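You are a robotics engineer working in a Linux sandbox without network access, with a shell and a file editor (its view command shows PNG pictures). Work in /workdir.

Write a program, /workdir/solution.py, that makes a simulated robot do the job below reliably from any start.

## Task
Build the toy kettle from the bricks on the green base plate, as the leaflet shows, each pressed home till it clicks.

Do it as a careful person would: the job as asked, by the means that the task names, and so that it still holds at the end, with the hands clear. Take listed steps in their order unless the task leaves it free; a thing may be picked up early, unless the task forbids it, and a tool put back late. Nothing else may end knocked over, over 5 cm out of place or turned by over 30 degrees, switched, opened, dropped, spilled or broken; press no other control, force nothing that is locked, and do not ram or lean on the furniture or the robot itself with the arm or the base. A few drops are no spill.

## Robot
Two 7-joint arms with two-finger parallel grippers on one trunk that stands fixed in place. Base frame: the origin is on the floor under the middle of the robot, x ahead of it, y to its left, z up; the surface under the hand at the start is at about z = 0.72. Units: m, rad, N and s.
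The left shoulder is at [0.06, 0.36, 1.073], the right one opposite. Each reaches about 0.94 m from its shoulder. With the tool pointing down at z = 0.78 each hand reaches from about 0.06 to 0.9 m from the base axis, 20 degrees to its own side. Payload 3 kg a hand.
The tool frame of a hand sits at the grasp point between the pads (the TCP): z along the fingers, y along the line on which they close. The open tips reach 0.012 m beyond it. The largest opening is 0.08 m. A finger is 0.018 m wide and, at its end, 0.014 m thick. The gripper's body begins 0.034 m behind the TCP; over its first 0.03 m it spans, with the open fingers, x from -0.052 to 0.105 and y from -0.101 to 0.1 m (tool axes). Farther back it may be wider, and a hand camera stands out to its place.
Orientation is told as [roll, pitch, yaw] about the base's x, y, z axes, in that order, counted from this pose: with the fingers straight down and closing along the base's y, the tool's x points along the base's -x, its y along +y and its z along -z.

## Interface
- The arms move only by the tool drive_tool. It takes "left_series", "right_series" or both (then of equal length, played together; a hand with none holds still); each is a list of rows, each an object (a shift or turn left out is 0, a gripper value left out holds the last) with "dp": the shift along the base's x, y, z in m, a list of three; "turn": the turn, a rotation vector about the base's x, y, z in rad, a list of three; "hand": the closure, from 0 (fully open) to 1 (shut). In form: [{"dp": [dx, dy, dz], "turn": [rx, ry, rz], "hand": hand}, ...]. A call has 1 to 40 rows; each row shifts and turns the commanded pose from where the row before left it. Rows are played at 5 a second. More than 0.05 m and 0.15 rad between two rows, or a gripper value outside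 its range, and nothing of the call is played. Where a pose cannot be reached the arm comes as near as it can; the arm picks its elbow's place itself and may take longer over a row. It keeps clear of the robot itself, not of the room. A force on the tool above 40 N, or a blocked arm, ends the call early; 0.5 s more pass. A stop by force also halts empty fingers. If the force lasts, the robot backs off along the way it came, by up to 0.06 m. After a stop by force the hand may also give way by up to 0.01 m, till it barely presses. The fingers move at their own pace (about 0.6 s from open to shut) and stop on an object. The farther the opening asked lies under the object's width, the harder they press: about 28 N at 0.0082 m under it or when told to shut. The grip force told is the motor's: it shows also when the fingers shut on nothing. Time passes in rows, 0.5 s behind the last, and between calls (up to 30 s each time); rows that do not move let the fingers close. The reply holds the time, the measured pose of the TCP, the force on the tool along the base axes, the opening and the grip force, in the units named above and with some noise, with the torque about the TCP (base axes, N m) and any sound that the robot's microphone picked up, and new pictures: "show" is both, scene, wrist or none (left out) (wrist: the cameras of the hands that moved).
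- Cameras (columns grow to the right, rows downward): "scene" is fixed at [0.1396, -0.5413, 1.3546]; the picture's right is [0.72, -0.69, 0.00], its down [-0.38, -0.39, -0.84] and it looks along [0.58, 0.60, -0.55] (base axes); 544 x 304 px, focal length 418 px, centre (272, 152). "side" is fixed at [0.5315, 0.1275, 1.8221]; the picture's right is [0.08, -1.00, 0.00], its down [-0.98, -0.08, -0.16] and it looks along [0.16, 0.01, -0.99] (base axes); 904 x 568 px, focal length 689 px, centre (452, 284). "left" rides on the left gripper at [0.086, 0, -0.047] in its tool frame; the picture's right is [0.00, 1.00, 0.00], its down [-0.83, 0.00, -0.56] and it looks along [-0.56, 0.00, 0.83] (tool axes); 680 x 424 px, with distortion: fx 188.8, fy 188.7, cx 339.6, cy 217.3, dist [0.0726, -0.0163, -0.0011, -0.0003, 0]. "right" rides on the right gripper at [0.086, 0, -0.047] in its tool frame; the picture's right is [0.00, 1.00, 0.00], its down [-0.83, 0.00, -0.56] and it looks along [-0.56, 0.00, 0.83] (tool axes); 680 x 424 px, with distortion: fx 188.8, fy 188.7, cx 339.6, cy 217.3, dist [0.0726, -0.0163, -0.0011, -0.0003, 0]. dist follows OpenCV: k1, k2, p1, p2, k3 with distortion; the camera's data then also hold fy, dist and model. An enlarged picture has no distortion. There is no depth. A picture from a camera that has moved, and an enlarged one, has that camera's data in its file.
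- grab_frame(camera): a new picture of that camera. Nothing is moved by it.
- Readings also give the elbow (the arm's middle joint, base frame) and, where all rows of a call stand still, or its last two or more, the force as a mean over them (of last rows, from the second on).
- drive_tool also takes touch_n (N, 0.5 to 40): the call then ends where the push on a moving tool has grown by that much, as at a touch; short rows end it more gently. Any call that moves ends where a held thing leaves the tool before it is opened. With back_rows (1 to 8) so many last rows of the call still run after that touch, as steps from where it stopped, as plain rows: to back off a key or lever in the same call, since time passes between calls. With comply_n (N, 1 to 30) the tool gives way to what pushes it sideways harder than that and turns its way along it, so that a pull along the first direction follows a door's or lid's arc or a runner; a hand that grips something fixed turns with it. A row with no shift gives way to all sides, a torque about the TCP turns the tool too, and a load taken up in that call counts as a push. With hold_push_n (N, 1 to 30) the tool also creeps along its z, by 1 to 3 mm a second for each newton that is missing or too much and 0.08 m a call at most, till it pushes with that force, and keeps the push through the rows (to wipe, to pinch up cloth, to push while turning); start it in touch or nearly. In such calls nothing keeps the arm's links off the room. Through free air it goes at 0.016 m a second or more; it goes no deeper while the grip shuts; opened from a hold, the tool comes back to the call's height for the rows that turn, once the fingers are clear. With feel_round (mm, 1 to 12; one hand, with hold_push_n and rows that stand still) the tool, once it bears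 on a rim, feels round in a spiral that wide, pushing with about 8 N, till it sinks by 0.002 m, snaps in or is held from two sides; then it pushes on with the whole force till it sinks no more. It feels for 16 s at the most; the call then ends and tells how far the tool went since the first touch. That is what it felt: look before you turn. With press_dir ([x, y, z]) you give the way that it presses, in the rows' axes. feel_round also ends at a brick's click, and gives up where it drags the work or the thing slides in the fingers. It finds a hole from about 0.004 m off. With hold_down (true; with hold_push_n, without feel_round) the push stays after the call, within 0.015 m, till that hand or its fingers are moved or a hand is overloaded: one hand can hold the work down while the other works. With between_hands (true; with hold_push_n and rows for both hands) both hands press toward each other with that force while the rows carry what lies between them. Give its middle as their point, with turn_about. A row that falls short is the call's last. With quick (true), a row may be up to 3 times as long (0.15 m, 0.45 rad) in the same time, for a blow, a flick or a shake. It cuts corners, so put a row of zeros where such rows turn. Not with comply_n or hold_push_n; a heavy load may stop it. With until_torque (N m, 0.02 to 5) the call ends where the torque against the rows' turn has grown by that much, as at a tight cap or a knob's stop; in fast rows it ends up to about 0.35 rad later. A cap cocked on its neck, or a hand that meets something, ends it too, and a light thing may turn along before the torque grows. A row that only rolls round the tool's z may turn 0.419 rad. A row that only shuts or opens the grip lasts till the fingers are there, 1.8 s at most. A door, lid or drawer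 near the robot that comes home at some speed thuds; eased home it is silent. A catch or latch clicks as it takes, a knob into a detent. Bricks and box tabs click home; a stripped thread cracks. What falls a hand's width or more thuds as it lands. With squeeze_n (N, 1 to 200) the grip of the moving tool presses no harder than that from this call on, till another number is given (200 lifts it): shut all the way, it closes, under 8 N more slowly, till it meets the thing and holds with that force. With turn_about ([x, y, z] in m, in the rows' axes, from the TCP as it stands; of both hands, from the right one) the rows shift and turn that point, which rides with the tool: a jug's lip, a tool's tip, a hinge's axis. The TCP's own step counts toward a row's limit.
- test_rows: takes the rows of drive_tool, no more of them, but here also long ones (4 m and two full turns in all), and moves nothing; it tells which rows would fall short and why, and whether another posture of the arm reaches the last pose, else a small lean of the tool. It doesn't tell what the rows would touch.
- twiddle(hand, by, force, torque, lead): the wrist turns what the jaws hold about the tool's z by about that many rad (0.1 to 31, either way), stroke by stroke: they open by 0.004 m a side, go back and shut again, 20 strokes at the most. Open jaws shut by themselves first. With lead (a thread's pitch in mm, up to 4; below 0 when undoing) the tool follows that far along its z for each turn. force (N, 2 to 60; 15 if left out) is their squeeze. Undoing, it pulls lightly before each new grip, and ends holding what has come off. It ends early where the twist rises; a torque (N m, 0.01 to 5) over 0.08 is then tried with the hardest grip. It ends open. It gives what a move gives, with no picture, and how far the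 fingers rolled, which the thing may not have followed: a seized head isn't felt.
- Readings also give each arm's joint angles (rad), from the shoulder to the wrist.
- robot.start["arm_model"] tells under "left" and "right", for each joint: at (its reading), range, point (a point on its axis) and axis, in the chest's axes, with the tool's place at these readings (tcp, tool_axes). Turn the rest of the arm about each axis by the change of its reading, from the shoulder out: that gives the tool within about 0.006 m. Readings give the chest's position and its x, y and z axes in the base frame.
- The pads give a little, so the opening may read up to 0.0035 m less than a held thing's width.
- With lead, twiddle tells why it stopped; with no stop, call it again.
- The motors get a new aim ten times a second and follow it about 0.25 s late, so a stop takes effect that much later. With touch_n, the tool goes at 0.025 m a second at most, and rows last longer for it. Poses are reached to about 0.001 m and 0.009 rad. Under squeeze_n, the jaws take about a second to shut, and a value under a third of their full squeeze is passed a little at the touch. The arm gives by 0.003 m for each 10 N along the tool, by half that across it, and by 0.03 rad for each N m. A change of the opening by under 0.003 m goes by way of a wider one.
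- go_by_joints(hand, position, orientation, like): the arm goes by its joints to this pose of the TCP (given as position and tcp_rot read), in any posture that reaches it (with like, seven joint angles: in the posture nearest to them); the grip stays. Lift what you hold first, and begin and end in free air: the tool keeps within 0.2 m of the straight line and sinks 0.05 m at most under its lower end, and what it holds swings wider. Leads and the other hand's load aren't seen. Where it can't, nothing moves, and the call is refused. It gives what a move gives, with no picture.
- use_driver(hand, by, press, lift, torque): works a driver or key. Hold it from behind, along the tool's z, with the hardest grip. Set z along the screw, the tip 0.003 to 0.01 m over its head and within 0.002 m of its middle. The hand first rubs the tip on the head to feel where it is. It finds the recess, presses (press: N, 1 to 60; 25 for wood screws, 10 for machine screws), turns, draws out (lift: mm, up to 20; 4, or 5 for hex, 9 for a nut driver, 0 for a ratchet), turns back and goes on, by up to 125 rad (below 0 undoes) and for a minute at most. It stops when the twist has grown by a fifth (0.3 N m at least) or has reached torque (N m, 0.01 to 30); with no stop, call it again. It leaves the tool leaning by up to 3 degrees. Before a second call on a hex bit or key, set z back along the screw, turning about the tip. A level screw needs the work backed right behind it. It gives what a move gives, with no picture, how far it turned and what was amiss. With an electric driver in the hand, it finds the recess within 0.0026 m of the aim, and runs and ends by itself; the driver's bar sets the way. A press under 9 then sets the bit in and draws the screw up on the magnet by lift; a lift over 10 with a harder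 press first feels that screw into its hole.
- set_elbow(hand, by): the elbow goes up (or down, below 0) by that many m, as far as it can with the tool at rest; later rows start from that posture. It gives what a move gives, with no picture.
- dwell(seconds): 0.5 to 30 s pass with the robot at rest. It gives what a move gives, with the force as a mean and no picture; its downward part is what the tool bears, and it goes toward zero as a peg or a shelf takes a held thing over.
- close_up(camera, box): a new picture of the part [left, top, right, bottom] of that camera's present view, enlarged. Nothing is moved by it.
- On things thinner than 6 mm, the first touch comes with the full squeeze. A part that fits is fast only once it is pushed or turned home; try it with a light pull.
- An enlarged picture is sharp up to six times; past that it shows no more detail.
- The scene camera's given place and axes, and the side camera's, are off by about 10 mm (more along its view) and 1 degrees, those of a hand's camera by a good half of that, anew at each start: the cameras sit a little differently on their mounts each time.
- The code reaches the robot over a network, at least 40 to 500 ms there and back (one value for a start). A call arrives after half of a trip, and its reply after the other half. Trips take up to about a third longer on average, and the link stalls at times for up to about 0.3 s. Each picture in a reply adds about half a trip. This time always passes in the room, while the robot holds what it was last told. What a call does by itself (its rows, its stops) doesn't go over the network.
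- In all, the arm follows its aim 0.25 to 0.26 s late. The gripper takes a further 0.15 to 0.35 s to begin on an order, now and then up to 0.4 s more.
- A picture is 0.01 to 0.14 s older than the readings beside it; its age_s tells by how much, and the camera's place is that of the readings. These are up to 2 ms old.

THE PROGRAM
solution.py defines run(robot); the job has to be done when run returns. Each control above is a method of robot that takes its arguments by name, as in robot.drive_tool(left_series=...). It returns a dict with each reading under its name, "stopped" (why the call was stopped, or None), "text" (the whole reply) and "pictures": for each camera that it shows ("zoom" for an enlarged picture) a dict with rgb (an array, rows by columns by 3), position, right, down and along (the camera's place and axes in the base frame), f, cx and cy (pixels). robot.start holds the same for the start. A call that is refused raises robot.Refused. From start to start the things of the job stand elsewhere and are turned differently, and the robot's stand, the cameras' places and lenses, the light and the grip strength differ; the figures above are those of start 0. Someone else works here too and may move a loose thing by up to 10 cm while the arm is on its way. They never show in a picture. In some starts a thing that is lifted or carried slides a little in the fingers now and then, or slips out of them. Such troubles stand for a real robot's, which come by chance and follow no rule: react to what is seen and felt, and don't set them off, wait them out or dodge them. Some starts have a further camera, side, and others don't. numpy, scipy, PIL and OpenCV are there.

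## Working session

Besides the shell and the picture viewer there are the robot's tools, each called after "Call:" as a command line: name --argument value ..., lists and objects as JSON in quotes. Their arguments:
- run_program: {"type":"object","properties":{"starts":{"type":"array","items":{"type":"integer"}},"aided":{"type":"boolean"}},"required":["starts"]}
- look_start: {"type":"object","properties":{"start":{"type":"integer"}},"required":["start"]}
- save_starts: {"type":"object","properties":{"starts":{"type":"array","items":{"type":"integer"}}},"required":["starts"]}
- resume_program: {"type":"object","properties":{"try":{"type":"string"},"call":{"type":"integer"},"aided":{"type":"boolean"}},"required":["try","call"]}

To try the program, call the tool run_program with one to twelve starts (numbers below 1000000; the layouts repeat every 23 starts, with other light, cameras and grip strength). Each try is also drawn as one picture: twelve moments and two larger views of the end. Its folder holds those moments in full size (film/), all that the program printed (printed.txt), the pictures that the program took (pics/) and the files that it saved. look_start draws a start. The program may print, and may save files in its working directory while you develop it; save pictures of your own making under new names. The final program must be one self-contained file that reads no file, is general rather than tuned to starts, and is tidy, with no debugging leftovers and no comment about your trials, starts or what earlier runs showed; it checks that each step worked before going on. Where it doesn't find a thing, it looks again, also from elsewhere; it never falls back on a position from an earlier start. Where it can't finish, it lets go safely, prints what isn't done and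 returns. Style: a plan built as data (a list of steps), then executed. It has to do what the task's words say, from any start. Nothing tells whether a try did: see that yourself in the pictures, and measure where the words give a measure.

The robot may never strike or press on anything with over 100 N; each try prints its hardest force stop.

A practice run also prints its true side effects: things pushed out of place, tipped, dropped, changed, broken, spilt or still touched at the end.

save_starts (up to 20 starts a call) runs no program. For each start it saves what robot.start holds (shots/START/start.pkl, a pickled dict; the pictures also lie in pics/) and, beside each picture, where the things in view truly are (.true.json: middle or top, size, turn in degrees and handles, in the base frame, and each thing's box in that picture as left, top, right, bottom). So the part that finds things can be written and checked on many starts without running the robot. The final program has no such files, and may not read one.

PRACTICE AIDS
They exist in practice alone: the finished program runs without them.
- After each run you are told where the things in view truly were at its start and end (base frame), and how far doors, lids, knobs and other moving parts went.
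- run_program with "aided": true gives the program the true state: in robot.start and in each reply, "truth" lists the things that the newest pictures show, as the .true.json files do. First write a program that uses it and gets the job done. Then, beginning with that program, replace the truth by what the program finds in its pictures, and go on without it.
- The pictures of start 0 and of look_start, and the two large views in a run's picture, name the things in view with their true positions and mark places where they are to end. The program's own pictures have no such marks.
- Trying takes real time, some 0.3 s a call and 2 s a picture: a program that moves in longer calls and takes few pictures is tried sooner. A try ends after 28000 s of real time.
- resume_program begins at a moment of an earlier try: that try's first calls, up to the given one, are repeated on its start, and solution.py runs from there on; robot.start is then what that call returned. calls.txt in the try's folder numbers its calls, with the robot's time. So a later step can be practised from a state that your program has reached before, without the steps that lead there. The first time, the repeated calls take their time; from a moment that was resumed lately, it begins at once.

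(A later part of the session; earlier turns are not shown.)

```bash
cd /workdir && cat src/e_planning.py
```

```text
# ---------------------------------------------------------------------------- the gripper and its reach

DOWN = np.diag([-1.0, 1.0, -1.0])
TIP, PAD, FINGER, WIDEST = 0.0124, 0.0092, 0.015, 0.08
FLANGE, WRIST_OFFSET, ARM_LENGTH = 0.207, 0.088, 0.719
ROLL_MIDDLE, ROLL_RANGE = np.radians(-45), np.radians(152)
HAND_BOXES = [((-0.020, -0.102, -0.046), (0.020, 0.102, -0.034)),
              ((-0.031, -0.104, -0.100), (0.031, 0.104, -0.044)),
              ((-0.054, -0.030, -0.095), (0.000, 0.030, -0.044)),
              ((0.000, -0.018, -0.095), (0.112, 0.018, -0.038)),
              ((-0.055, -0.055, -0.300), (0.055, 0.055, -0.095))]


def tool_pose(position, yaw, pitch=0.0, roll=0.0):
    """The camera looks along the yaw; a pitch points the fingers back, under the camera."""
    return frame(position, rot_z(yaw) @ rot([0, pitch, 0]) @ rot([roll, 0, 0]) @ DOWN)


def finger_boxes(opening):
    inner = opening / 2
    boxes = np.array([((-PAD, inner, -0.008), (PAD, inner + FINGER, TIP)),
                      ((-0.010, inner, -0.016), (0.010, inner + 0.020, -0.008)),
                      ((-0.011, inner, -0.034), (0.011, inner + 0.026, -0.016))])
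    return np.vstack([boxes, np.sort(boxes * [1, -1, 1], axis=1)])


def box_gap(pose, boxes, points):
    """The least distance, up to 0.05 m, between some points and boxes given by two corners."""
    local = apply(inverse(pose), points)
    local = local[np.all((local > boxes.min(axis=(0, 1)) - 0.05) & (local < boxes.max(axis=(0, 1)) + 0.05), axis=1)]
    outside = np.maximum(np.maximum(boxes[:, 0] - local[:, None], local[:, None] - boxes[:, 1]), 0)
    return np.sqrt(np.min(np.sum(outside ** 2, axis=2), initial=0.05 ** 2))


def gripper_gap(tool, opening, points):
    return box_gap(tool, np.vstack([finger_boxes(opening), HAND_BOXES]), points)


def lowest(pose, boxes):
    up = pose[2, :3]
    return pose[2, 3] + np.minimum(boxes[:, 0] * up, boxes[:, 1] * up).sum(axis=1).min()


def swing_and_yaw(tool):
    axis = np.cross(-UP, tool[:3, 2])
    swing = unit(axis) * np.arcsin(min(np.linalg.norm(axis), 1.0))
    return swing, heading(rot(-swing) @ tool[:3, :3] @ DOWN)


@dataclass(eq=False)
class Arm:
    side: str
    shoulder: np.ndarray

    @property
    def sign(self):
        return 1 if self.side == "left" else -1

    def outward(self, point):
        return unit((point - self.shoulder) * [1, 1, 0])

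    def posture(self, tool):
        """The reach that is left over at a pose, and the wrist's roll from the middle of its range."""
        fingers = tool[:3, 2]
        flange = tool[:3, 3] - FLANGE * fingers - self.shoulder
        across = flange - flange @ fingers * fingers
        spare = ARM_LENGTH - np.hypot(flange @ fingers, np.linalg.norm(across) - WRIST_OFFSET)
        roll = np.arctan2(across @ tool[:3, 1], across @ tool[:3, 0]) + np.pi
        return spare, wrap(self.sign * roll - ROLL_MIDDLE)

    def elbow_lean(self, tool, elbow):
        """How far the elbow would lean away from the trunk with the wrist's roll in the middle."""
        line = unit(tool[:3, 3] - FLANGE * tool[:3, 2] - self.shoulder)
        left = unit(np.cross(UP, line))
        lean = np.arctan2(self.sign * (elbow - self.shoulder) @ left, (elbow - self.shoulder) @ np.cross(line, left))
        return lean + 0.11 * self.posture(tool)[1]

    def reaches(self, tool, spare=0.006):
        left_over, roll = self.posture(tool)
        return left_over > spare and abs(roll) < ROLL_RANGE

    def between(self, start, goal, stride, turn):
        """Poses on the straight way to a goal, turning the way round that the wrist allows."""
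        (swing, yaw), (goal_swing, goal_yaw) = swing_and_yaw(start), swing_and_yaw(goal)
        first, last = self.outward(start[:3, 3]), self.outward(goal[:3, 3])
        rolled = self.sign * (self.posture(goal)[1] - self.posture(start)[1]) + np.arcsin(np.cross(first, last)[2])
        spin = rolled + wrap(goal_yaw - yaw - rolled)
        shift = goal[:3, 3] - start[:3, 3]
        count = max(np.linalg.norm(shift) / stride, (abs(spin) + np.linalg.norm(goal_swing - swing)) / turn)
        shares = np.linspace(0, 1, max(int(np.ceil(count - 1e-6)), 1) + 1)[1:]
        return [frame(start[:3, 3] + s * shift, rot(swing + s * (goal_swing - swing)) @ rot_z(yaw + s * spin) @ DOWN)
                for s in shares]


# ---------------------------------------------------------------------------- planning

SIDE_ROOM = 0.005
BUILDING_SPARE = 0.012
EASY_SPARE = 0.028


class Setback(Exception):
    """Something went other than planned; the step may be tried again."""


@dataclass(frozen=True, eq=False)
class Grip:
    """A way to take a part: the tool's pose in the part's frame before and after the fingers close."""
    before: np.ndarray
    after: np.ndarray
    width: float
    opening: float
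    cost: float = 0.0


def leaflet_points(pose, above=0.0):
    """Points on the leaflet's sheet and on the sides of its stand."""
    across, up = np.linspace(-0.5, 0.5, 43) * LEAFLET_WIDTH, np.arange(above, LEAFLET_LENGTH + 0.005, 0.01)
    sheet = [[x, 0, 0] + v * LEAFLET_RISE for x, v in product(across, up)]
    sides = [[x, y, v * LEAFLET_RISE[2]] for x, v in product(across[[0, -1]], up)
             for y in np.arange(v * LEAFLET_RISE[1], LEAFLET_DEPTH, 0.012)]
    return apply(pose, np.vstack([sheet, sides]))


@cache
def carrying_grips(shape):
    """The ways to take a part only to lay it elsewhere, the plainest first."""
    grips = []
    long = shape.half[0] > 2 * PITCH
    for quarter in range(4):
        along, width = shape.half[quarter % 2], 2 * shape.half[1 - quarter % 2]
        room = max(along - 0.006 - 0.006 * long, 0.0)
        slides = np.linspace(-room, room, 7 if long else 3 if room > 0.005 else 1)
        skews = (0,) if long else (0, -15, 15, -28, 28)
        for slide, pitch, skew, roll in product(slides, (0, -12, 12, 20, 28, 36, 44), skews, (0, -10, 10, -18, 18)):
            tilts = np.radians([pitch, roll])
            extent = 2 * (width / 2 * np.cos(np.radians(skew)) + along * abs(np.sin(np.radians(skew))))
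            opening = extent + shape.height * abs(np.sin(tilts[1])) + 2 * SIDE_ROOM
            if opening > WIDEST or (roll and skew):
                continue
            poses = []
            for yaw, side in ((quarter * np.pi / 2 + np.radians(skew), tilts[1]), (quarter * np.pi / 2, 0.0)):
                pose = tool_pose(rot_z(yaw) @ [slide, 0, 0], yaw, tilts[0], side)
                low = shape is YELLOW or (shape.sloped and quarter % 2) or roll
                poses.append(shifted(pose, UP * ((0.0015 if low else 0.003) - lowest(pose, finger_boxes(opening)))))
            cost = (abs(pitch) / 12 + abs(skew) / 9 + abs(roll) / 3 + abs(slide) / max(along, 0.01) * 1.5
                    + 2 * (shape.sloped and quarter % 2))
            if not (roll and shape.height < 0.01):
                grips.append(Grip(*poses, width, opening, cost))
    return sorted(grips, key=lambda grip: grip.cost)


@dataclass
class Table:
    """What is known of the table, and the plans that follow from it."""
    builder: Arm
    helper: Arm
    level: float = 0.72
    edge: float = None
    plate: np.ndarray = None
    leaflet: np.ndarray = None
    fixed: np.ndarray = field(default_factory=lambda: np.zeros((0, 3)))
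    loose: list = field(default_factory=list)
    built: list = field(default_factory=list)

    @property
    def wanted(self):
        return [brick for brick in KETTLE if brick not in self.built]

    @property
    def model(self):
        return [] if self.plate is None else model(self.plate, self.built)

    def obstacles(self, without=None, standing=None):
        parts = self.loose + (standing or self.model)
        return np.vstack([self.fixed, *(part.skin for part in parts if part is not without)])

    def free(self, arm, tool, opening, obstacles, gap=0.003):
        return (arm.reaches(tool) and lowest(tool, np.array(HAND_BOXES)) > self.level + 0.008
                and gripper_gap(tool, opening, obstacles) > gap)

    def working_place(self):
        """Where the plate has to lie for the building hand to reach all that is still to be set."""
        def spare(plate):
            tools = (brick.on(plate).pose @ tool_pose([brick.grip, 0, brick.tips + TIP], 0) for brick in self.wanted)
            return min((self.builder.posture(tool)[0] for tool in tools), default=1.0)

        place = self.plate
        if spare(place) < BUILDING_SPARE + 0.004:
            while spare(place) < EASY_SPARE + 0.004 * len(self.wanted) ** 0.5:
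                place = shifted(place, -0.004 * self.builder.outward(place[:3, 3]))
        return place

    def plate_way(self):
        """The plate at some places between where it lies and where it is needed."""
        shift = self.working_place()[:3, 3] - self.plate[:3, 3]
        shares = np.linspace(0, 1, int(np.linalg.norm(shift) / 0.015) + 2) if shift.any() else ()
        return [Part(BASE, shifted(self.plate, share * shift)) for share in shares]

    def building_grips(self, brick, plate):
        """The grips with which a brick can be set in its place."""
        place, shape = brick.on(plate).pose, brick.shape
        width = 2 * shape.half[1]
        slides = (0, -PITCH, PITCH) if shape.half[0] > 2 * PITCH else (0,)
        for slide, flipped in product(slides, (False, True)):
            tool = tool_pose([brick.grip + slide, 0, brick.tips + TIP], np.pi * (brick.turned != flipped))
            if self.builder.reaches(place @ tool):
                yield Grip(tool, tool, width, width + 2 * SIDE_ROOM, flipped + 2 * bool(slide))

    def direct_pick(self, brick, parts, plate, gap=0.003):
        """The best (part, grip) by which the building hand takes one of these parts for a brick."""
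        standing = model(plate, KETTLE[:KETTLE.index(brick)])
        options = []
        for part in (part for part in parts if part.shape is brick.shape):
            obstacles = self.obstacles(part, standing)
            for grip, turn in product(self.building_grips(brick, plate), range(part.shape.symmetry)):
                tool = frame(axes=rot_z(2 * np.pi * turn / part.shape.symmetry)) @ grip.before
                if self.free(self.builder, part.pose @ tool, grip.opening, obstacles, gap):
                    roll = self.builder.posture(part.pose @ tool)[1]
                    options.append((grip.cost + 0.1 * abs(roll), part, replace(grip, before=tool)))
        return min(options, key=lambda option: option[0])[1:] if options else None

    def awkward(self):
        """The (part, brick) pairs whose part has to be laid elsewhere before it can be used."""
        plate, way = self.working_place(), self.plate_way()
        unused, unserved = list(self.loose), []
        for brick in self.wanted:
            clear = [part for part in unused if footprint_gap(part, way) > 0.008]
            pick = self.direct_pick(brick, clear, plate, 0.003 if brick is self.wanted[0] else 0.0045)
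            if pick:
                unused.remove(pick[0])
            else:
                unserved.append(brick)
        pairs = []
        for part in sorted(unused, key=lambda part: part.pose[0, 3]):
            brick = next((brick for brick in unserved if brick.shape is part.shape), None)
            if brick:
                unserved.remove(brick)
                pairs.append((part, brick))
        return pairs

    def places_for(self, part):
        """Free poses on the table for a part, the nearest and roomiest first."""
        others = [other for other in self.loose if other is not part] + [Part(BASE, self.plate), *self.plate_way()]
        points = np.vstack([self.fixed[self.fixed[:, 2] < self.level + 0.03], *(other.skin for other in others)])
        nearest = cKDTree(points[:, :2])
        spots = np.array(list(product(self.edge + np.arange(0.024, 0.24, 0.012), np.arange(-0.3, 0.53, 0.015))))
        outline = part.shape.skin[part.shape.skin[:, 2] == 0][::2]
        places = []
        for yaw in np.arange(0, 2 * np.pi, np.radians(22.5)):
            rims = spots[:, None] + (outline @ rot_z(yaw).T)[:, :2]
            gaps = nearest.query(rims, distance_upper_bound=0.045)[0].min(axis=1)
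            fits = (gaps > 0.012) & (rims[..., 0].min(axis=1) > self.edge + 0.006)
            costs = (np.linalg.norm(spots - part.pose[:2, 3], axis=1) + 0.02 * abs(wrap(yaw - heading(part.pose)))
                     + 8 * np.maximum(0.032 - gaps, 0) + np.maximum(self.edge + 0.025 - rims[..., 0].min(axis=1), 0) * 4)
            places += [(cost, spot, yaw) for cost, spot in zip(costs[fits], spots[fits])]
        for _, spot, yaw in sorted(places, key=lambda place: place[0]):
            yield frame([*spot, self.level], rot_z(yaw))

    def relay(self, part, brick):
        """(arm, grip, place) to lay a part where it serves for a brick, or at least nearer to that."""
        obstacles = self.obstacles(part)
        takes = []
        for arm in (self.builder, self.helper):
            grips = (grip for grip in carrying_grips(part.shape)
                     if self.free(arm, part.pose @ grip.before, grip.opening, obstacles))
            takes += [(arm, grip) for grip in islice(grips, 3)]
        takes.sort(key=lambda take: take[1].cost + 0.5 * (take[0] is self.helper))
        takes = [take for take in takes if take[1].cost < takes[0][1].cost + 2.6]
        plate = self.working_place()
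        plain = [grip for grip in carrying_grips(part.shape) if grip.cost == 0]
        handy = any(arm is self.builder and grip.cost == 0 for arm, grip in takes)
        halfway = None
        for place in self.places_for(part) if takes else ():
            if self.builder.posture(place @ plain[0].before)[0] < 0.02:
                continue
            for arm, grip in takes:
                tool = place @ grip.after
                if (arm.reaches(tool, 0.015) and tool[:3, 2] @ arm.outward(tool[:3, 3]) > -0.05
                        and self.free(arm, tool, grip.width + 2 * SIDE_ROOM, obstacles, 0.008)):
                    laid = Part(part.shape, place)
                    after = replace(self, loose=[laid if other is part else other for other in self.loose])
                    if after.direct_pick(brick, [laid], plate, 0.0048):
                        return arm, grip, place
                    if not (halfway or handy) and any(
                            self.free(self.builder, place @ way.before, way.opening, obstacles, 0.008) for way in plain):
                        halfway = arm, grip, place
                    break
        return halfway

    def parking(self, arm, tool, held, opening):
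        """The nearest place at which a held part can be laid down."""
        obstacles = self.obstacles()
        for place in self.places_for(Part(held.shape, tool @ held.pose)):
            there = place @ inverse(held.pose)
            if arm.reaches(there, 0.015) and self.free(arm, there, opening + 2 * SIDE_ROOM, obstacles, 0.008):
                return place
        raise Setback(f"there is no room to lay the {held.shape.name} down")

    def sliding_touch(self, shift):
        """(tool pose, opening) with both fingertips on the model, from which it can be slid by a shift."""
        points = np.vstack([part.hull for part in self.model])
        obstacles = self.obstacles()
        options = []
        for x, y, yaw, opening in product(np.arange(-2, 3) * PITCH, np.arange(-4, 5) * PITCH / 2,
                                          (np.pi / 2, -np.pi / 2), (0.066, 0.034, 0.0)):
            tool = self.plate @ tool_pose([x, y, 0], yaw)
            local = apply(inverse(tool), points)
            tops = [points[(np.abs(local[:, 0]) < PAD - 0.002)
                           & (np.abs(side * local[:, 1] - (opening + FINGER) / 2) < FINGER / 2 - 0.002), 2]
                    for side in (1, -1)]
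            heights = [top.max(initial=0.0) for top in tops]
            tool[2, 3] = heights[0] + TIP
            if (min(heights) > 0 and np.ptp(heights) < 0.001 and self.builder.reaches(shifted(tool, shift), 0.01)
                    and self.builder.reaches(tool, 0.01)
                    and self.free(self.builder, shifted(tool, 0.004 * UP), opening, obstacles)):
                sideways = abs(np.cross(tool[:3, 3] - self.plate[:3, 3], unit(shift))[2])
                options.append((2 * sideways + np.hypot(x, y) - opening / 2, tool, opening))
        return min(options, key=lambda option: option[0])[1:] if options else None

    def route(self, arm, start, goal, opening, held=None):
        """Waypoints over everything to a goal, as low as that allows."""
        obstacles = self.obstacles()

        def clear(tool):
            load = tool @ held.pose if held else None
            return (arm.posture(tool)[0] > 0 and gripper_gap(tool, opening, obstacles) > 0.008
                    and (not held or box_gap(load, held.shape.box[None], obstacles) > 0.008))

        def underside(tool):
            low = lowest(tool, np.vstack([finger_boxes(opening), HAND_BOXES]))
            return min(low, lowest(tool @ held.pose, held.shape.box[None])) if held else low

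        for height in self.level + np.arange(0.033, 0.35, 0.008):
            first, last = (shifted(tool, UP * max(height - underside(tool), 0)) for tool in (start, goal))
            turn_last, turn_first = frame(last[:3, 3], first[:3, :3]), frame(first[:3, 3], last[:3, :3])
            drawn_in = shifted(turn_first, -0.08 * arm.outward(first[:3, 3]))
            for way in ([first, last], [first, turn_last, last], [first, turn_first, last], [first, drawn_in, last]):
                if all(arm.reaches(tool, 0) for tool in way[1:-1]) and all(
                        clear(tool) and underside(tool) > self.level + 0.03
                        for a, b in zip(way, way[1:]) for tool in [a, *arm.between(a, b, 0.012, 0.12)]):
                    return way + [goal]
        raise Setback("no free way for the hand")


def footprint_gap(part, others):
    """How far a part on the table stays from the ground that others cover."""
    return min((box_gap(other.pose, other.shape.box[None], part.skin) for other in others), default=1.0)
```

```bash
cd /workdir && cat src/f_hand.py; cat dev_tail.py; cat tmp/v.py; cat L
```

```text
# ---------------------------------------------------------------------------- moving

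CAMERA_PLACE = np.array([0.0858, 0.0, -0.0473])
MOST_ROWS = 40
HOVER = 0.055
STIFFNESS = 1800.0
LIGHT_LOAD = 3.5
ROCKING = 0.025
PRESS_SLANT = 0.3       # the arm gives outward under a load, so a press aims inward by this slope
PRESS_TILT = 0.00062    # and against the tilt that each newton causes
ENGAGED = 0.003         # how high a part stands that has found its studs but is not pressed home
ELBOW_LEAN, ELBOW_PLAY = -0.3, 0.17
ELBOW_SWING = np.array([-1.2, 0.0, 1.6, 0.0, -1.4, 0.0, 0.9])


class Link:
    """The robot with its newest readings and the number of clicks heard so far."""

    def __init__(self, robot):
        self.robot, self.reading, self.clicks = robot, robot.start, 0

    def drive(self, **arguments):
        try:
            self.reading = self.robot.drive_tool(**arguments)
        except self.robot.Refused as refusal:
            raise Setback(f"a move was refused: {refusal}") from refusal
        self.listen(self.reading)
        return self.reading

    def enlarge(self, camera, box):
        reply = self.robot.close_up(camera=camera, box=box)
        self.listen(reply)
        return reply["pictures"]["zoom"]

    def listen(self, reply):
        self.clicks += sum(line.count("click") for line in reply["text"].splitlines() if "heard" in line)


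class Hand:
    """One arm in motion, with its fingers and its camera."""

    def __init__(self, link, side):
        self.link, self.side = link, side
        start = link.robot.start
        offset = [0.06, 0.36 if side == "left" else -0.36, 0.0]
        self.arm = Arm(side, start["chest position"] + offset @ np.array(start["chest axes"]))
        self.aim, self.drift = self.pose, np.zeros(6)
        self.lens = start["pictures"][side]
        self.camera_offset = self.lens["position"] - apply(self.pose, CAMERA_PLACE)
        self.mount = inverse(self.pose) @ self.view(self.lens, np.eye(4)).given
        self.seat = np.eye(4)
        self.held = None

    @property
    def pose(self):
        turn = Rotation.from_euler("xyz", self.link.reading[f"{self.side}_tcp_rot"])
        return frame(self.link.reading[f"{self.side}_position"], turn.as_matrix() @ DOWN)

    @property
    def opening(self):
        return self.link.reading[f"{self.side}_opening"]

    def play(self, poses, closure=None, **options):
        """Go through the poses, one to a row. Tells whether a touch or a force ended that early."""
        rows = []
        for pose in poses:
            step = difference(pose, self.aim) - self.drift
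            rows.append({"dp": step[:3].tolist(), "turn": step[3:].tolist()})
            self.aim, self.drift = pose, np.zeros(6)
        if closure is not None:
            rows[0]["hand"] = closure
        for first in range(0, len(rows), MOST_ROWS):
            stopped = self.link.drive(**{f"{self.side}_series": rows[first:first + MOST_ROWS]}, **options)["stopped"]
            if stopped:
                self.aim = self.pose
            if self.held and self.opening < 0.008:
                self.held = None
                raise Setback("the part slipped out of the fingers")
            if stopped:
                return True
        return False

    def follow(self, waypoints, opening=None):
        """Go through free air, with a halt at each waypoint.

        The arm lands up to a millimetre off by chance, so only a share of the error is made up in the next call.
        """
        poses = [self.aim]
        for waypoint in waypoints:
            if not np.allclose(waypoint, poses[-1], atol=1e-4):
                poses += self.arm.between(poses[-1], waypoint, 0.025 if self.held else 0.04, 0.12) + [waypoint]
        if self.play(poses[1:] + [poses[-1]], None if opening is None else 1 - opening / WIDEST):
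            raise Setback("the hand met something on its way")
        error = difference(self.pose, self.aim)
        if np.linalg.norm(error[:3]) > 0.006 or np.linalg.norm(error[3:]) > 0.025:
            self.aim = self.pose
            if self.play(self.arm.between(self.aim, poses[-1], 0.02, 0.1) + [poses[-1]] * 2) \
                    or np.linalg.norm(difference(self.pose, self.aim)[:3]) > 0.006:
                raise Setback("the arm does not get where it should")
        else:
            self.drift = error * (0.75 if len(poses) > 5 else 0.4)

    def lower(self, depth, force, stride=0.002):
        """Go down until the tool meets a force."""
        return self.play(self.arm.between(self.aim, shifted(self.aim, -depth * UP), stride, 0.1), touch_n=force)

    def press(self, force, gap, floor, wiggle=0.0):
        """Close a gap, press with a force until it clicks, and ease off. Returns the height reached over a floor.

        With a wiggle, the tool first circles that far round under a light load, so that the studs find their holes.
        A part that goes down without a click sits askew and is rocked.
        """
        outward, clicks = self.arm.outward(self.aim[:3, 3]), self.link.clicks
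        way = (-UP - PRESS_SLANT * outward) / STIFFNESS
        start, load = shifted(self.aim, -gap * UP), LIGHT_LOAD
        axes = rot(force * PRESS_TILT * np.cross(UP, outward)) @ start[:3, :3]
        deep = shifted(start, load * way)
        rows = self.arm.between(self.aim, start, 0.001, 0.1) + self.arm.between(start, deep, 0.0015, 0.1)
        if wiggle:
            radii = wiggle * np.r_[np.linspace(0.3, 1, 14), np.ones(3), 0.5]
            rows += [shifted(deep, rot_z(0.8 * row) @ [radius, 0, 0]) for row, radius in enumerate(radii)]
        for _ in range(5):
            goal = frame(deep[:3, 3] + (force - load) * way, axes)
            stopped = self.play(rows + self.arm.between(deep, goal, 0.002, 0.1) + [goal] * 2)
            deep, rows, load = goal, [], self.link.reading[f"{self.side}_force"][2]
            if stopped or self.link.clicks > clicks or load > force - 2:
                break
        reached = self.pose[:3, 3]
        if not stopped and self.link.clicks == clicks and reached[2] < floor + ENGAGED / 2:
            rocked = [frame(deep[:3, 3], rot(rot_z(0.7 * row) @ [ROCKING, 0, 0]) @ axes) for row in range(11)]
            stopped = self.play(rocked + [deep])
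        if not stopped:
            self.play(self.arm.between(deep, frame(reached, start[:3, :3]), 0.004, 0.1))
        return reached[2] - floor

    @property
    def elbow_error(self):
        return self.arm.elbow_lean(self.pose, np.array(self.link.reading[f"{self.side}_elbow"])) - ELBOW_LEAN

    @property
    def reaching_out(self):
        """Whether the upper arm leans forward enough for the elbow's lean to be well defined."""
        return self.link.reading[f"{self.side}_joint angles"][1] > 0.3

    def tuck_elbow(self):
        """Swing the elbow a little towards the trunk, so that it stays clear of the room."""
        reading, side = self.link.reading, self.side
        like = reading[f"{side}_joint angles"] - self.elbow_error * ELBOW_SWING
        with suppress(self.link.robot.Refused):
            self.link.reading = self.link.robot.go_by_joints(
                hand=side, position=list(reading[f"{side}_position"]),
                orientation=list(reading[f"{side}_tcp_rot"]), like=like.tolist())
            self.aim, self.drift = self.pose, np.zeros(6)

    def rise(self, height):
        self.follow([shifted(self.aim, height * UP)])

    def set_fingers(self, opening):
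        if opening:
            self.held = None
        self.play([self.aim] * 2, 1 - opening / WIDEST)

    def let_go(self):
        self.set_fingers(min(self.opening + 2 * SIDE_ROOM, WIDEST))
        self.rise(HOVER)

    def view(self, picture, seat):
        return View({**picture, "position": picture["position"] - self.camera_offset}, seat)

    def look(self, points, margin=0.01):
        """A picture enlarged so that it just holds these points."""
        local = apply(inverse(self.pose @ self.mount @ self.seat), points)
        depth = np.maximum(local[:, 2:], 0.02)
        flat = np.clip(np.vstack([(local[:, :2] + side * margin) / depth for side in (1, -1)]), -1.5, 1.5)
        spread = np.sum(flat ** 2, axis=1, keepdims=True)
        k1, k2 = self.lens["dist"][:2]
        pixels = flat * (1 + k1 * spread + k2 * spread ** 2) * self.lens["f"] + [self.lens["cx"], self.lens["cy"]]
        size = np.array(self.lens["rgb"].shape[1::-1])
        half = size / 2 * np.clip(np.max(np.ptp(pixels, axis=0) / size), 1 / 6, 0.85)
        middle = np.clip((pixels.min(axis=0) + pixels.max(axis=0)) / 2, half, size - half)
        box = np.r_[middle - half, middle + half].round().astype(int).tolist()
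        view = self.view(self.link.enlarge(self.side, box), self.seat)
        view.tool = view.given @ inverse(self.mount)
        view.occluders = [(view.tool @ frame(box.mean(axis=0)), np.ptp(box, axis=0) / 2 + 0.0007)
                          for box in finger_boxes(self.opening)]
        return view

    def facing(self, point, distance, yaw, pitch=0.0, roll=0.0):
        """A pose from which the camera looks at a point, drawn in as far as the arm needs."""
        tool = tool_pose((0, 0, 0), yaw, pitch, roll)
        tool = shifted(tool, point - apply(tool @ self.mount, [0, 0, distance]))
        while self.arm.posture(tool)[0] < 0.04:
            tool = shifted(tool, -0.005 * self.arm.outward(tool[:3, 3]))
        return tool




# ======== development only
import pickle as _pickle, time as _time, builtins as _b, traceback as _tb, os as _os
_log=open('log.txt','w'); _depth=[0]; _link=[None]; _n=[0]
np.set_printoptions(suppress=True,linewidth=200,precision=2)
def _L(*a):
    t=_link[0].reading['t'] if _link[0] else 0
    _log.write(f'{t:6.1f} #{_n[0]} '+' '*_depth[0]+' '.join(str(x) for x in a)+'\n'); _log.flush()
def print(*a):
    _L('PRINT',*a)
    if a[0][0].isupper(): _b.print(' '.join(map(str,a)).replace('Setback while trying to','!').replace(' brick','').replace('two-by-','x')[:110])
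def _d(x):
    if isinstance(x,Part): return f'<{x.shape.name[:14]} {x.pose[:3,3]*1e3} {np.degrees(heading(x.pose)):.1f} q{x.quality:.2f}>'
    if isinstance(x,Brick): return f'<{x.shape.name[:14]} c{x.column}>'
    if isinstance(x,Hand): return x.side
    if isinstance(x,Grip): return f'<grip c{x.cost:.1f} {x.before[:3,3]*1e3} sw{np.degrees(swing_and_yaw(x.before)[0]).round()} y{np.degrees(swing_and_yaw(x.before)[1]):.0f} o{x.opening*1e3:.0f}>'
    if isinstance(x,np.ndarray) and x.shape==(4,4): return f'{x[:3,3]*1e3} {np.degrees(heading(x)):.1f}'
    if isinstance(x,np.ndarray) and x.size>6: return '..'
    if isinstance(x,(list,tuple)): return '['+' '.join(_d(y) for y in x)+']'
    if isinstance(x,(View,Job)): return ''
    if isinstance(x,float): return f'{x:.4f}'
    return str(x)
def _wrap(cls,name,after=None):
    f=getattr(cls,name)
    def g(self,*a,**k):
        _L(name,*[_d(x) for x in a]); _depth[0]+=1
        try:
            r=f(self,*a,**k)
            if r is not None or after: _L('->',_d(r) if r is not None else '',after(self,*a) if after else '')
            return r
        finally: _depth[0]-=1
    setattr(cls,name,g)
    for i,p in enumerate(PLAN):
        if p[1] is f: PLAN[i]=(p[0],g,p[2])
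def _rel(job,brick,*a):
    h=job.left
    if not h.held: return ''
    e=inverse(brick.on(job.table.plate).pose)@h.pose@h.held.pose
    return f'rel {e[:3,3]*1e3} rot {np.degrees(rotvec(e[:3,:3]))} held {h.held.pose[:3,3]*1e3} {np.degrees(rotvec(h.held.pose[:3,:3]@rot([0,np.pi,0]))) if abs(h.held.pose[0,0]+1)<.5 else ""}'
_job=[None]; _brick=[None]
for _m in 'calibrate_cameras locate_leaflet sight_plate refind_model lay slide_plate press_home recover inspect take build seat'.split():
    if hasattr(Job,_m): _wrap(Job,_m)
_wrap(Job,'aim_at_studs',_rel); _wrap(Job,'model_hangs',_rel); _wrap(Job,'measure_model',lambda s,*a:_d(s.table.plate))
_seat=Job.seat
def _seat2(self,brick,*a):
    _brick[0]=brick
    try: return _seat(self,brick,*a)
    finally: _brick[0]=None
Job.seat=_seat2
_init=Job.__init__
def _init2(self,robot): _init(self,robot); _job[0]=self; _link[0]=self.left.link
Job.__init__=_init2
_drive=Link.drive
def _drive2(self,**k):
    r=_drive(self,**k)
    h=_job[0].left if 'left_series' in k else _job[0].right; rows=k[h.side+'_series']
    ex=[l.replace('the force on the tool changed by as much as was asked','TOUCH').replace('; the commanded pose is now the measured one','')[:150] for l in r['text'].split('\n') if not l.startswith(('t:','left_','right_','chest')) and 'joints allow' not in l and not (l.startswith('stops so far') and len(l)<18) and l.strip()]
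    e=h.pose@inverse(h.aim)
    _L('.',h.side[0],len(rows),{a:b for a,b in k.items() if 'series' not in a} or '',h.pose[:3,3]*1e3,'err',(h.pose[:3,3]-h.aim[:3,3])*1e3,np.degrees(rotvec(e[:3,:3])),'F',r[h.side+'_force'],f'o{h.opening*1e3:.1f}',f"el{r[h.side+'_elbow'][1]:.2f}/{h.elbow_error:.2f}",
       _rel(_job[0],_brick[0]).split(' held')[0] if _brick[0] else '',*ex)
    return r
Link.drive=_drive2
_look=Hand.look; _views=[]
def _look2(self,*a,**k):
    _nf[0]=0; v=_look(self,*a,**k); _L('look',self.side,f'v{len(_views)}',f'f{v.focal:.0f}')
    _views.append(dict(side=self.side,given=v.given,pose=v.pose,focal=v.focal,middle=v.middle,tool=v.tool,occ=v.occluders,opening=self.opening,
        jpg=cv2.imencode('.jpg',v.raw[:,:,::-1],[cv2.IMWRITE_JPEG_QUALITY,97,cv2.IMWRITE_JPEG_SAMPLING_FACTOR,cv2.IMWRITE_JPEG_SAMPLING_FACTOR_444])[1],plate=_job[0].table.plate,built=len(_job[0].table.built),level=_job[0].table.level,
        held=None if not self.held else (LOOSE_SHAPES.index(self.held.shape),self.held.pose),loose=[(LOOSE_SHAPES.index(p.shape),p.pose) for p in _job[0].table.loose]))
    return v
Hand.look=_look2
_vinit=View.__init__
def _vinit2(self,p,*a,**k): _vinit(self,p,*a,**k); self.raw=p['rgb']
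View.__init__=_vinit2
_fit=fit; _nf=[0]
def fit(view,parts,*a,**k):
    r=_fit(view,parts,*a,**k)
    if _brick[0] and r.quality>0.5 and r.shape is not BASE and _nf[0]<4: _nf[0]+=1; _L('fit',r.shape.name[:10],f'q{r.quality:.2f}',(r.pose[:3,3]-parts[0].pose[:3,3])*1e3)
    return r
_wrap(Hand,'tuck_elbow',lambda h:f'{h.elbow_error:.2f}')
class _Proxy:
    def __init__(s,r): s._r=r; s.start=r.start; s.Refused=r.Refused
    def __getattr__(s,name):
        def f(**k):
            r=getattr(s._r,name)(**k); _n[0]+=1; return r
        return f
def _enc(x):
    if isinstance(x,Part): return ('Part',_enc(x.shape),x.pose,x.quality)
    if isinstance(x,Shape): return ('Shape',((BASE,)+LOOSE_SHAPES).index(x))
    if isinstance(x,Brick): return ('Brick',KETTLE.index(x))
    if isinstance(x,list): return [_enc(y) for y in x]
    return x
def _dec(x):
    if isinstance(x,tuple) and x and isinstance(x[0],str):
        if x[0]=='Part': return Part(_dec(x[1]),x[2],x[3])
        if x[0]=='Shape': return ((BASE,)+LOOSE_SHAPES)[x[1]]
        if x[0]=='Brick': return KETTLE[x[1]]
    if isinstance(x,list): return [_dec(y) for y in x]
    return x
_states={}; _step=[0]
def _snap(job):
    keep=lambda o:{k:_enc(v) for k,v in vars(o).items() if not isinstance(v,(Link,Arm,Hand,Table,tuple)) and k not in('lens','fixed')}
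    _states[_n[0]]=dict(step=_step[0],job=keep(job),table=keep(job.table),left=keep(job.left),right=keep(job.right),
        clicks=job.link.clicks,lens={h.side:{**h.lens,'rgb':h.lens['rgb'].shape} for h in job.hands})
    _L('SNAP',_n[0],'step',_step[0])
_take=Job.take
def _take2(self,*a,**k):
    _snap(self); return _take(self,*a,**k)
Job.take=_take2
def _stepper(i,f):
    def g(job,*a):
        _step[0]=i; _snap(job); return f(job,*a)
    return g
for _i,_p in enumerate(PLAN): PLAN[_i]=(_p[0],_stepper(_i,_p[1]),_p[2])
_press=Hand.press
def _press2(self,force,gap,floor,wiggle=0.0):
    if wiggle and _OFF and len(_job[0].table.built) not in _seen:
        _seen.append(len(_job[0].table.built))
        a=len(_job[0].table.built)*2.4; d=_OFF*np.array([np.cos(a),np.sin(a),0]); _L('OFFSET',d*1e3); self.follow([shifted(self.aim,d)])
    r=_press(self,force,gap,floor,wiggle)
    if wiggle and _ENG:
        load=Part(self.held.shape,self.pose@self.held.pose); self.look(load.hull,0.022); _L('ENGAGED VIEW',len(_views)-1)
    return r
Hand.press=_press2
_seen=[]; _OFF=0; _ENG=False
_RESUME=None
#RESUME
_run=run
def run(robot):
    t0=_time.time(); robot=_Proxy(robot)
    if _RESUME:
        import base64
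        n,st=_pickle.loads(base64.b64decode(_RESUME)); _n[0]=n
        robot.start={**robot.start,'pictures':{k:{**v,'rgb':np.zeros(v['rgb'],np.uint8)} for k,v in st['lens'].items()}}
        del PLAN[:st['step']]
        def _init3(self,robot):
            _init2(self,robot)
            for o,k in ((self,'job'),(self.table,'table'),(self.left,'left'),(self.right,'right')):
                for a,b in st[k].items(): setattr(o,a,_dec(b))
            self.link.clicks=st.get('clicks',len(self.table.built))
            if self.table.leaflet is not None: self.table.fixed=leaflet_points(self.table.leaflet)
        Job.__init__=_init3
    try: _run(robot)
    except Exception: _L(_tb.format_exc()); _b.print(_tb.format_exc()[-900:])
    finally:
        _L('END real',round(_time.time()-t0),'cpu',round(_time.process_time())); _pickle.dump(_views,open('views.pkl','wb')); _pickle.dump(_states,open('states.pkl','wb'))
import sys,pickle,cv2,numpy as np
exec(open('/workdir/tmp/vis.py').read())
def loadview(r):
    rgb=cv2.imdecode(r['jpg'],1)[:,:,::-1]; g=r['given']
    v=View(dict(rgb=rgb,position=g[:3,3],right=g[:3,0],down=g[:3,1],along=g[:3,2],f=r['focal'],cx=r['middle'][0]+.5,cy=r['middle'][1]+.5),inverse(g)@r['pose'],r['occ'])
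    v.tool=r['tool']
    v.model=[] if r['plate'] is None else [Part(BASE,r['plate'])]+[b.on(r['plate']) for b in KETTLE[:r['built']]]
    v.loose=[Part(LOOSE_SHAPES[i],p) for i,p in r['loose']]; v.level=r['level']
    v.held=[] if not r['held'] else [Part(LOOSE_SHAPES[r['held'][0]],r['tool']@r['held'][1])]
    return v
def views(run): return pickle.load(open(sorted(glob.glob(f'/workdir/runs/*{run}*'))[-1]+'/views.pkl','rb'))
if __name__=='__main__' and len(sys.argv)>2:
    V=views(sys.argv[1]); ims=[]
    for a in sys.argv[2:]:
        v=loadview(V[int(a.rstrip('r'))]); im=draw(v,[] if a[-1]=='r' else v.model+v.loose+v.held)
        cv2.putText(im,a,(5,20),0,.6,(0,0,255),2); ims.append(im)
    mont(ims,'/workdir/tmp/g.png',1 if len(ims)==1 else 2 if len(ims)<7 else 3,680 if len(ims)<5 else 560 if len(ims)<7 else 440)
#!/bin/bash
# ./L RUN [from-call] [to-call]: compact log
awk -v a=${2:-0} -v b=${3:-99999} '{n=substr($2,2)+0} n>=a && n<=b' $(ls -d runs/*$1* | tail -1)/log.txt | sed -E 's/ +/ /g; s/\[ /[/g; s/ \]/]/g; s/^ ?[0-9.]+ //; s/ el[-0-9.]+\/[-0-9.]+//' | cut -c1-${W:-220}
```

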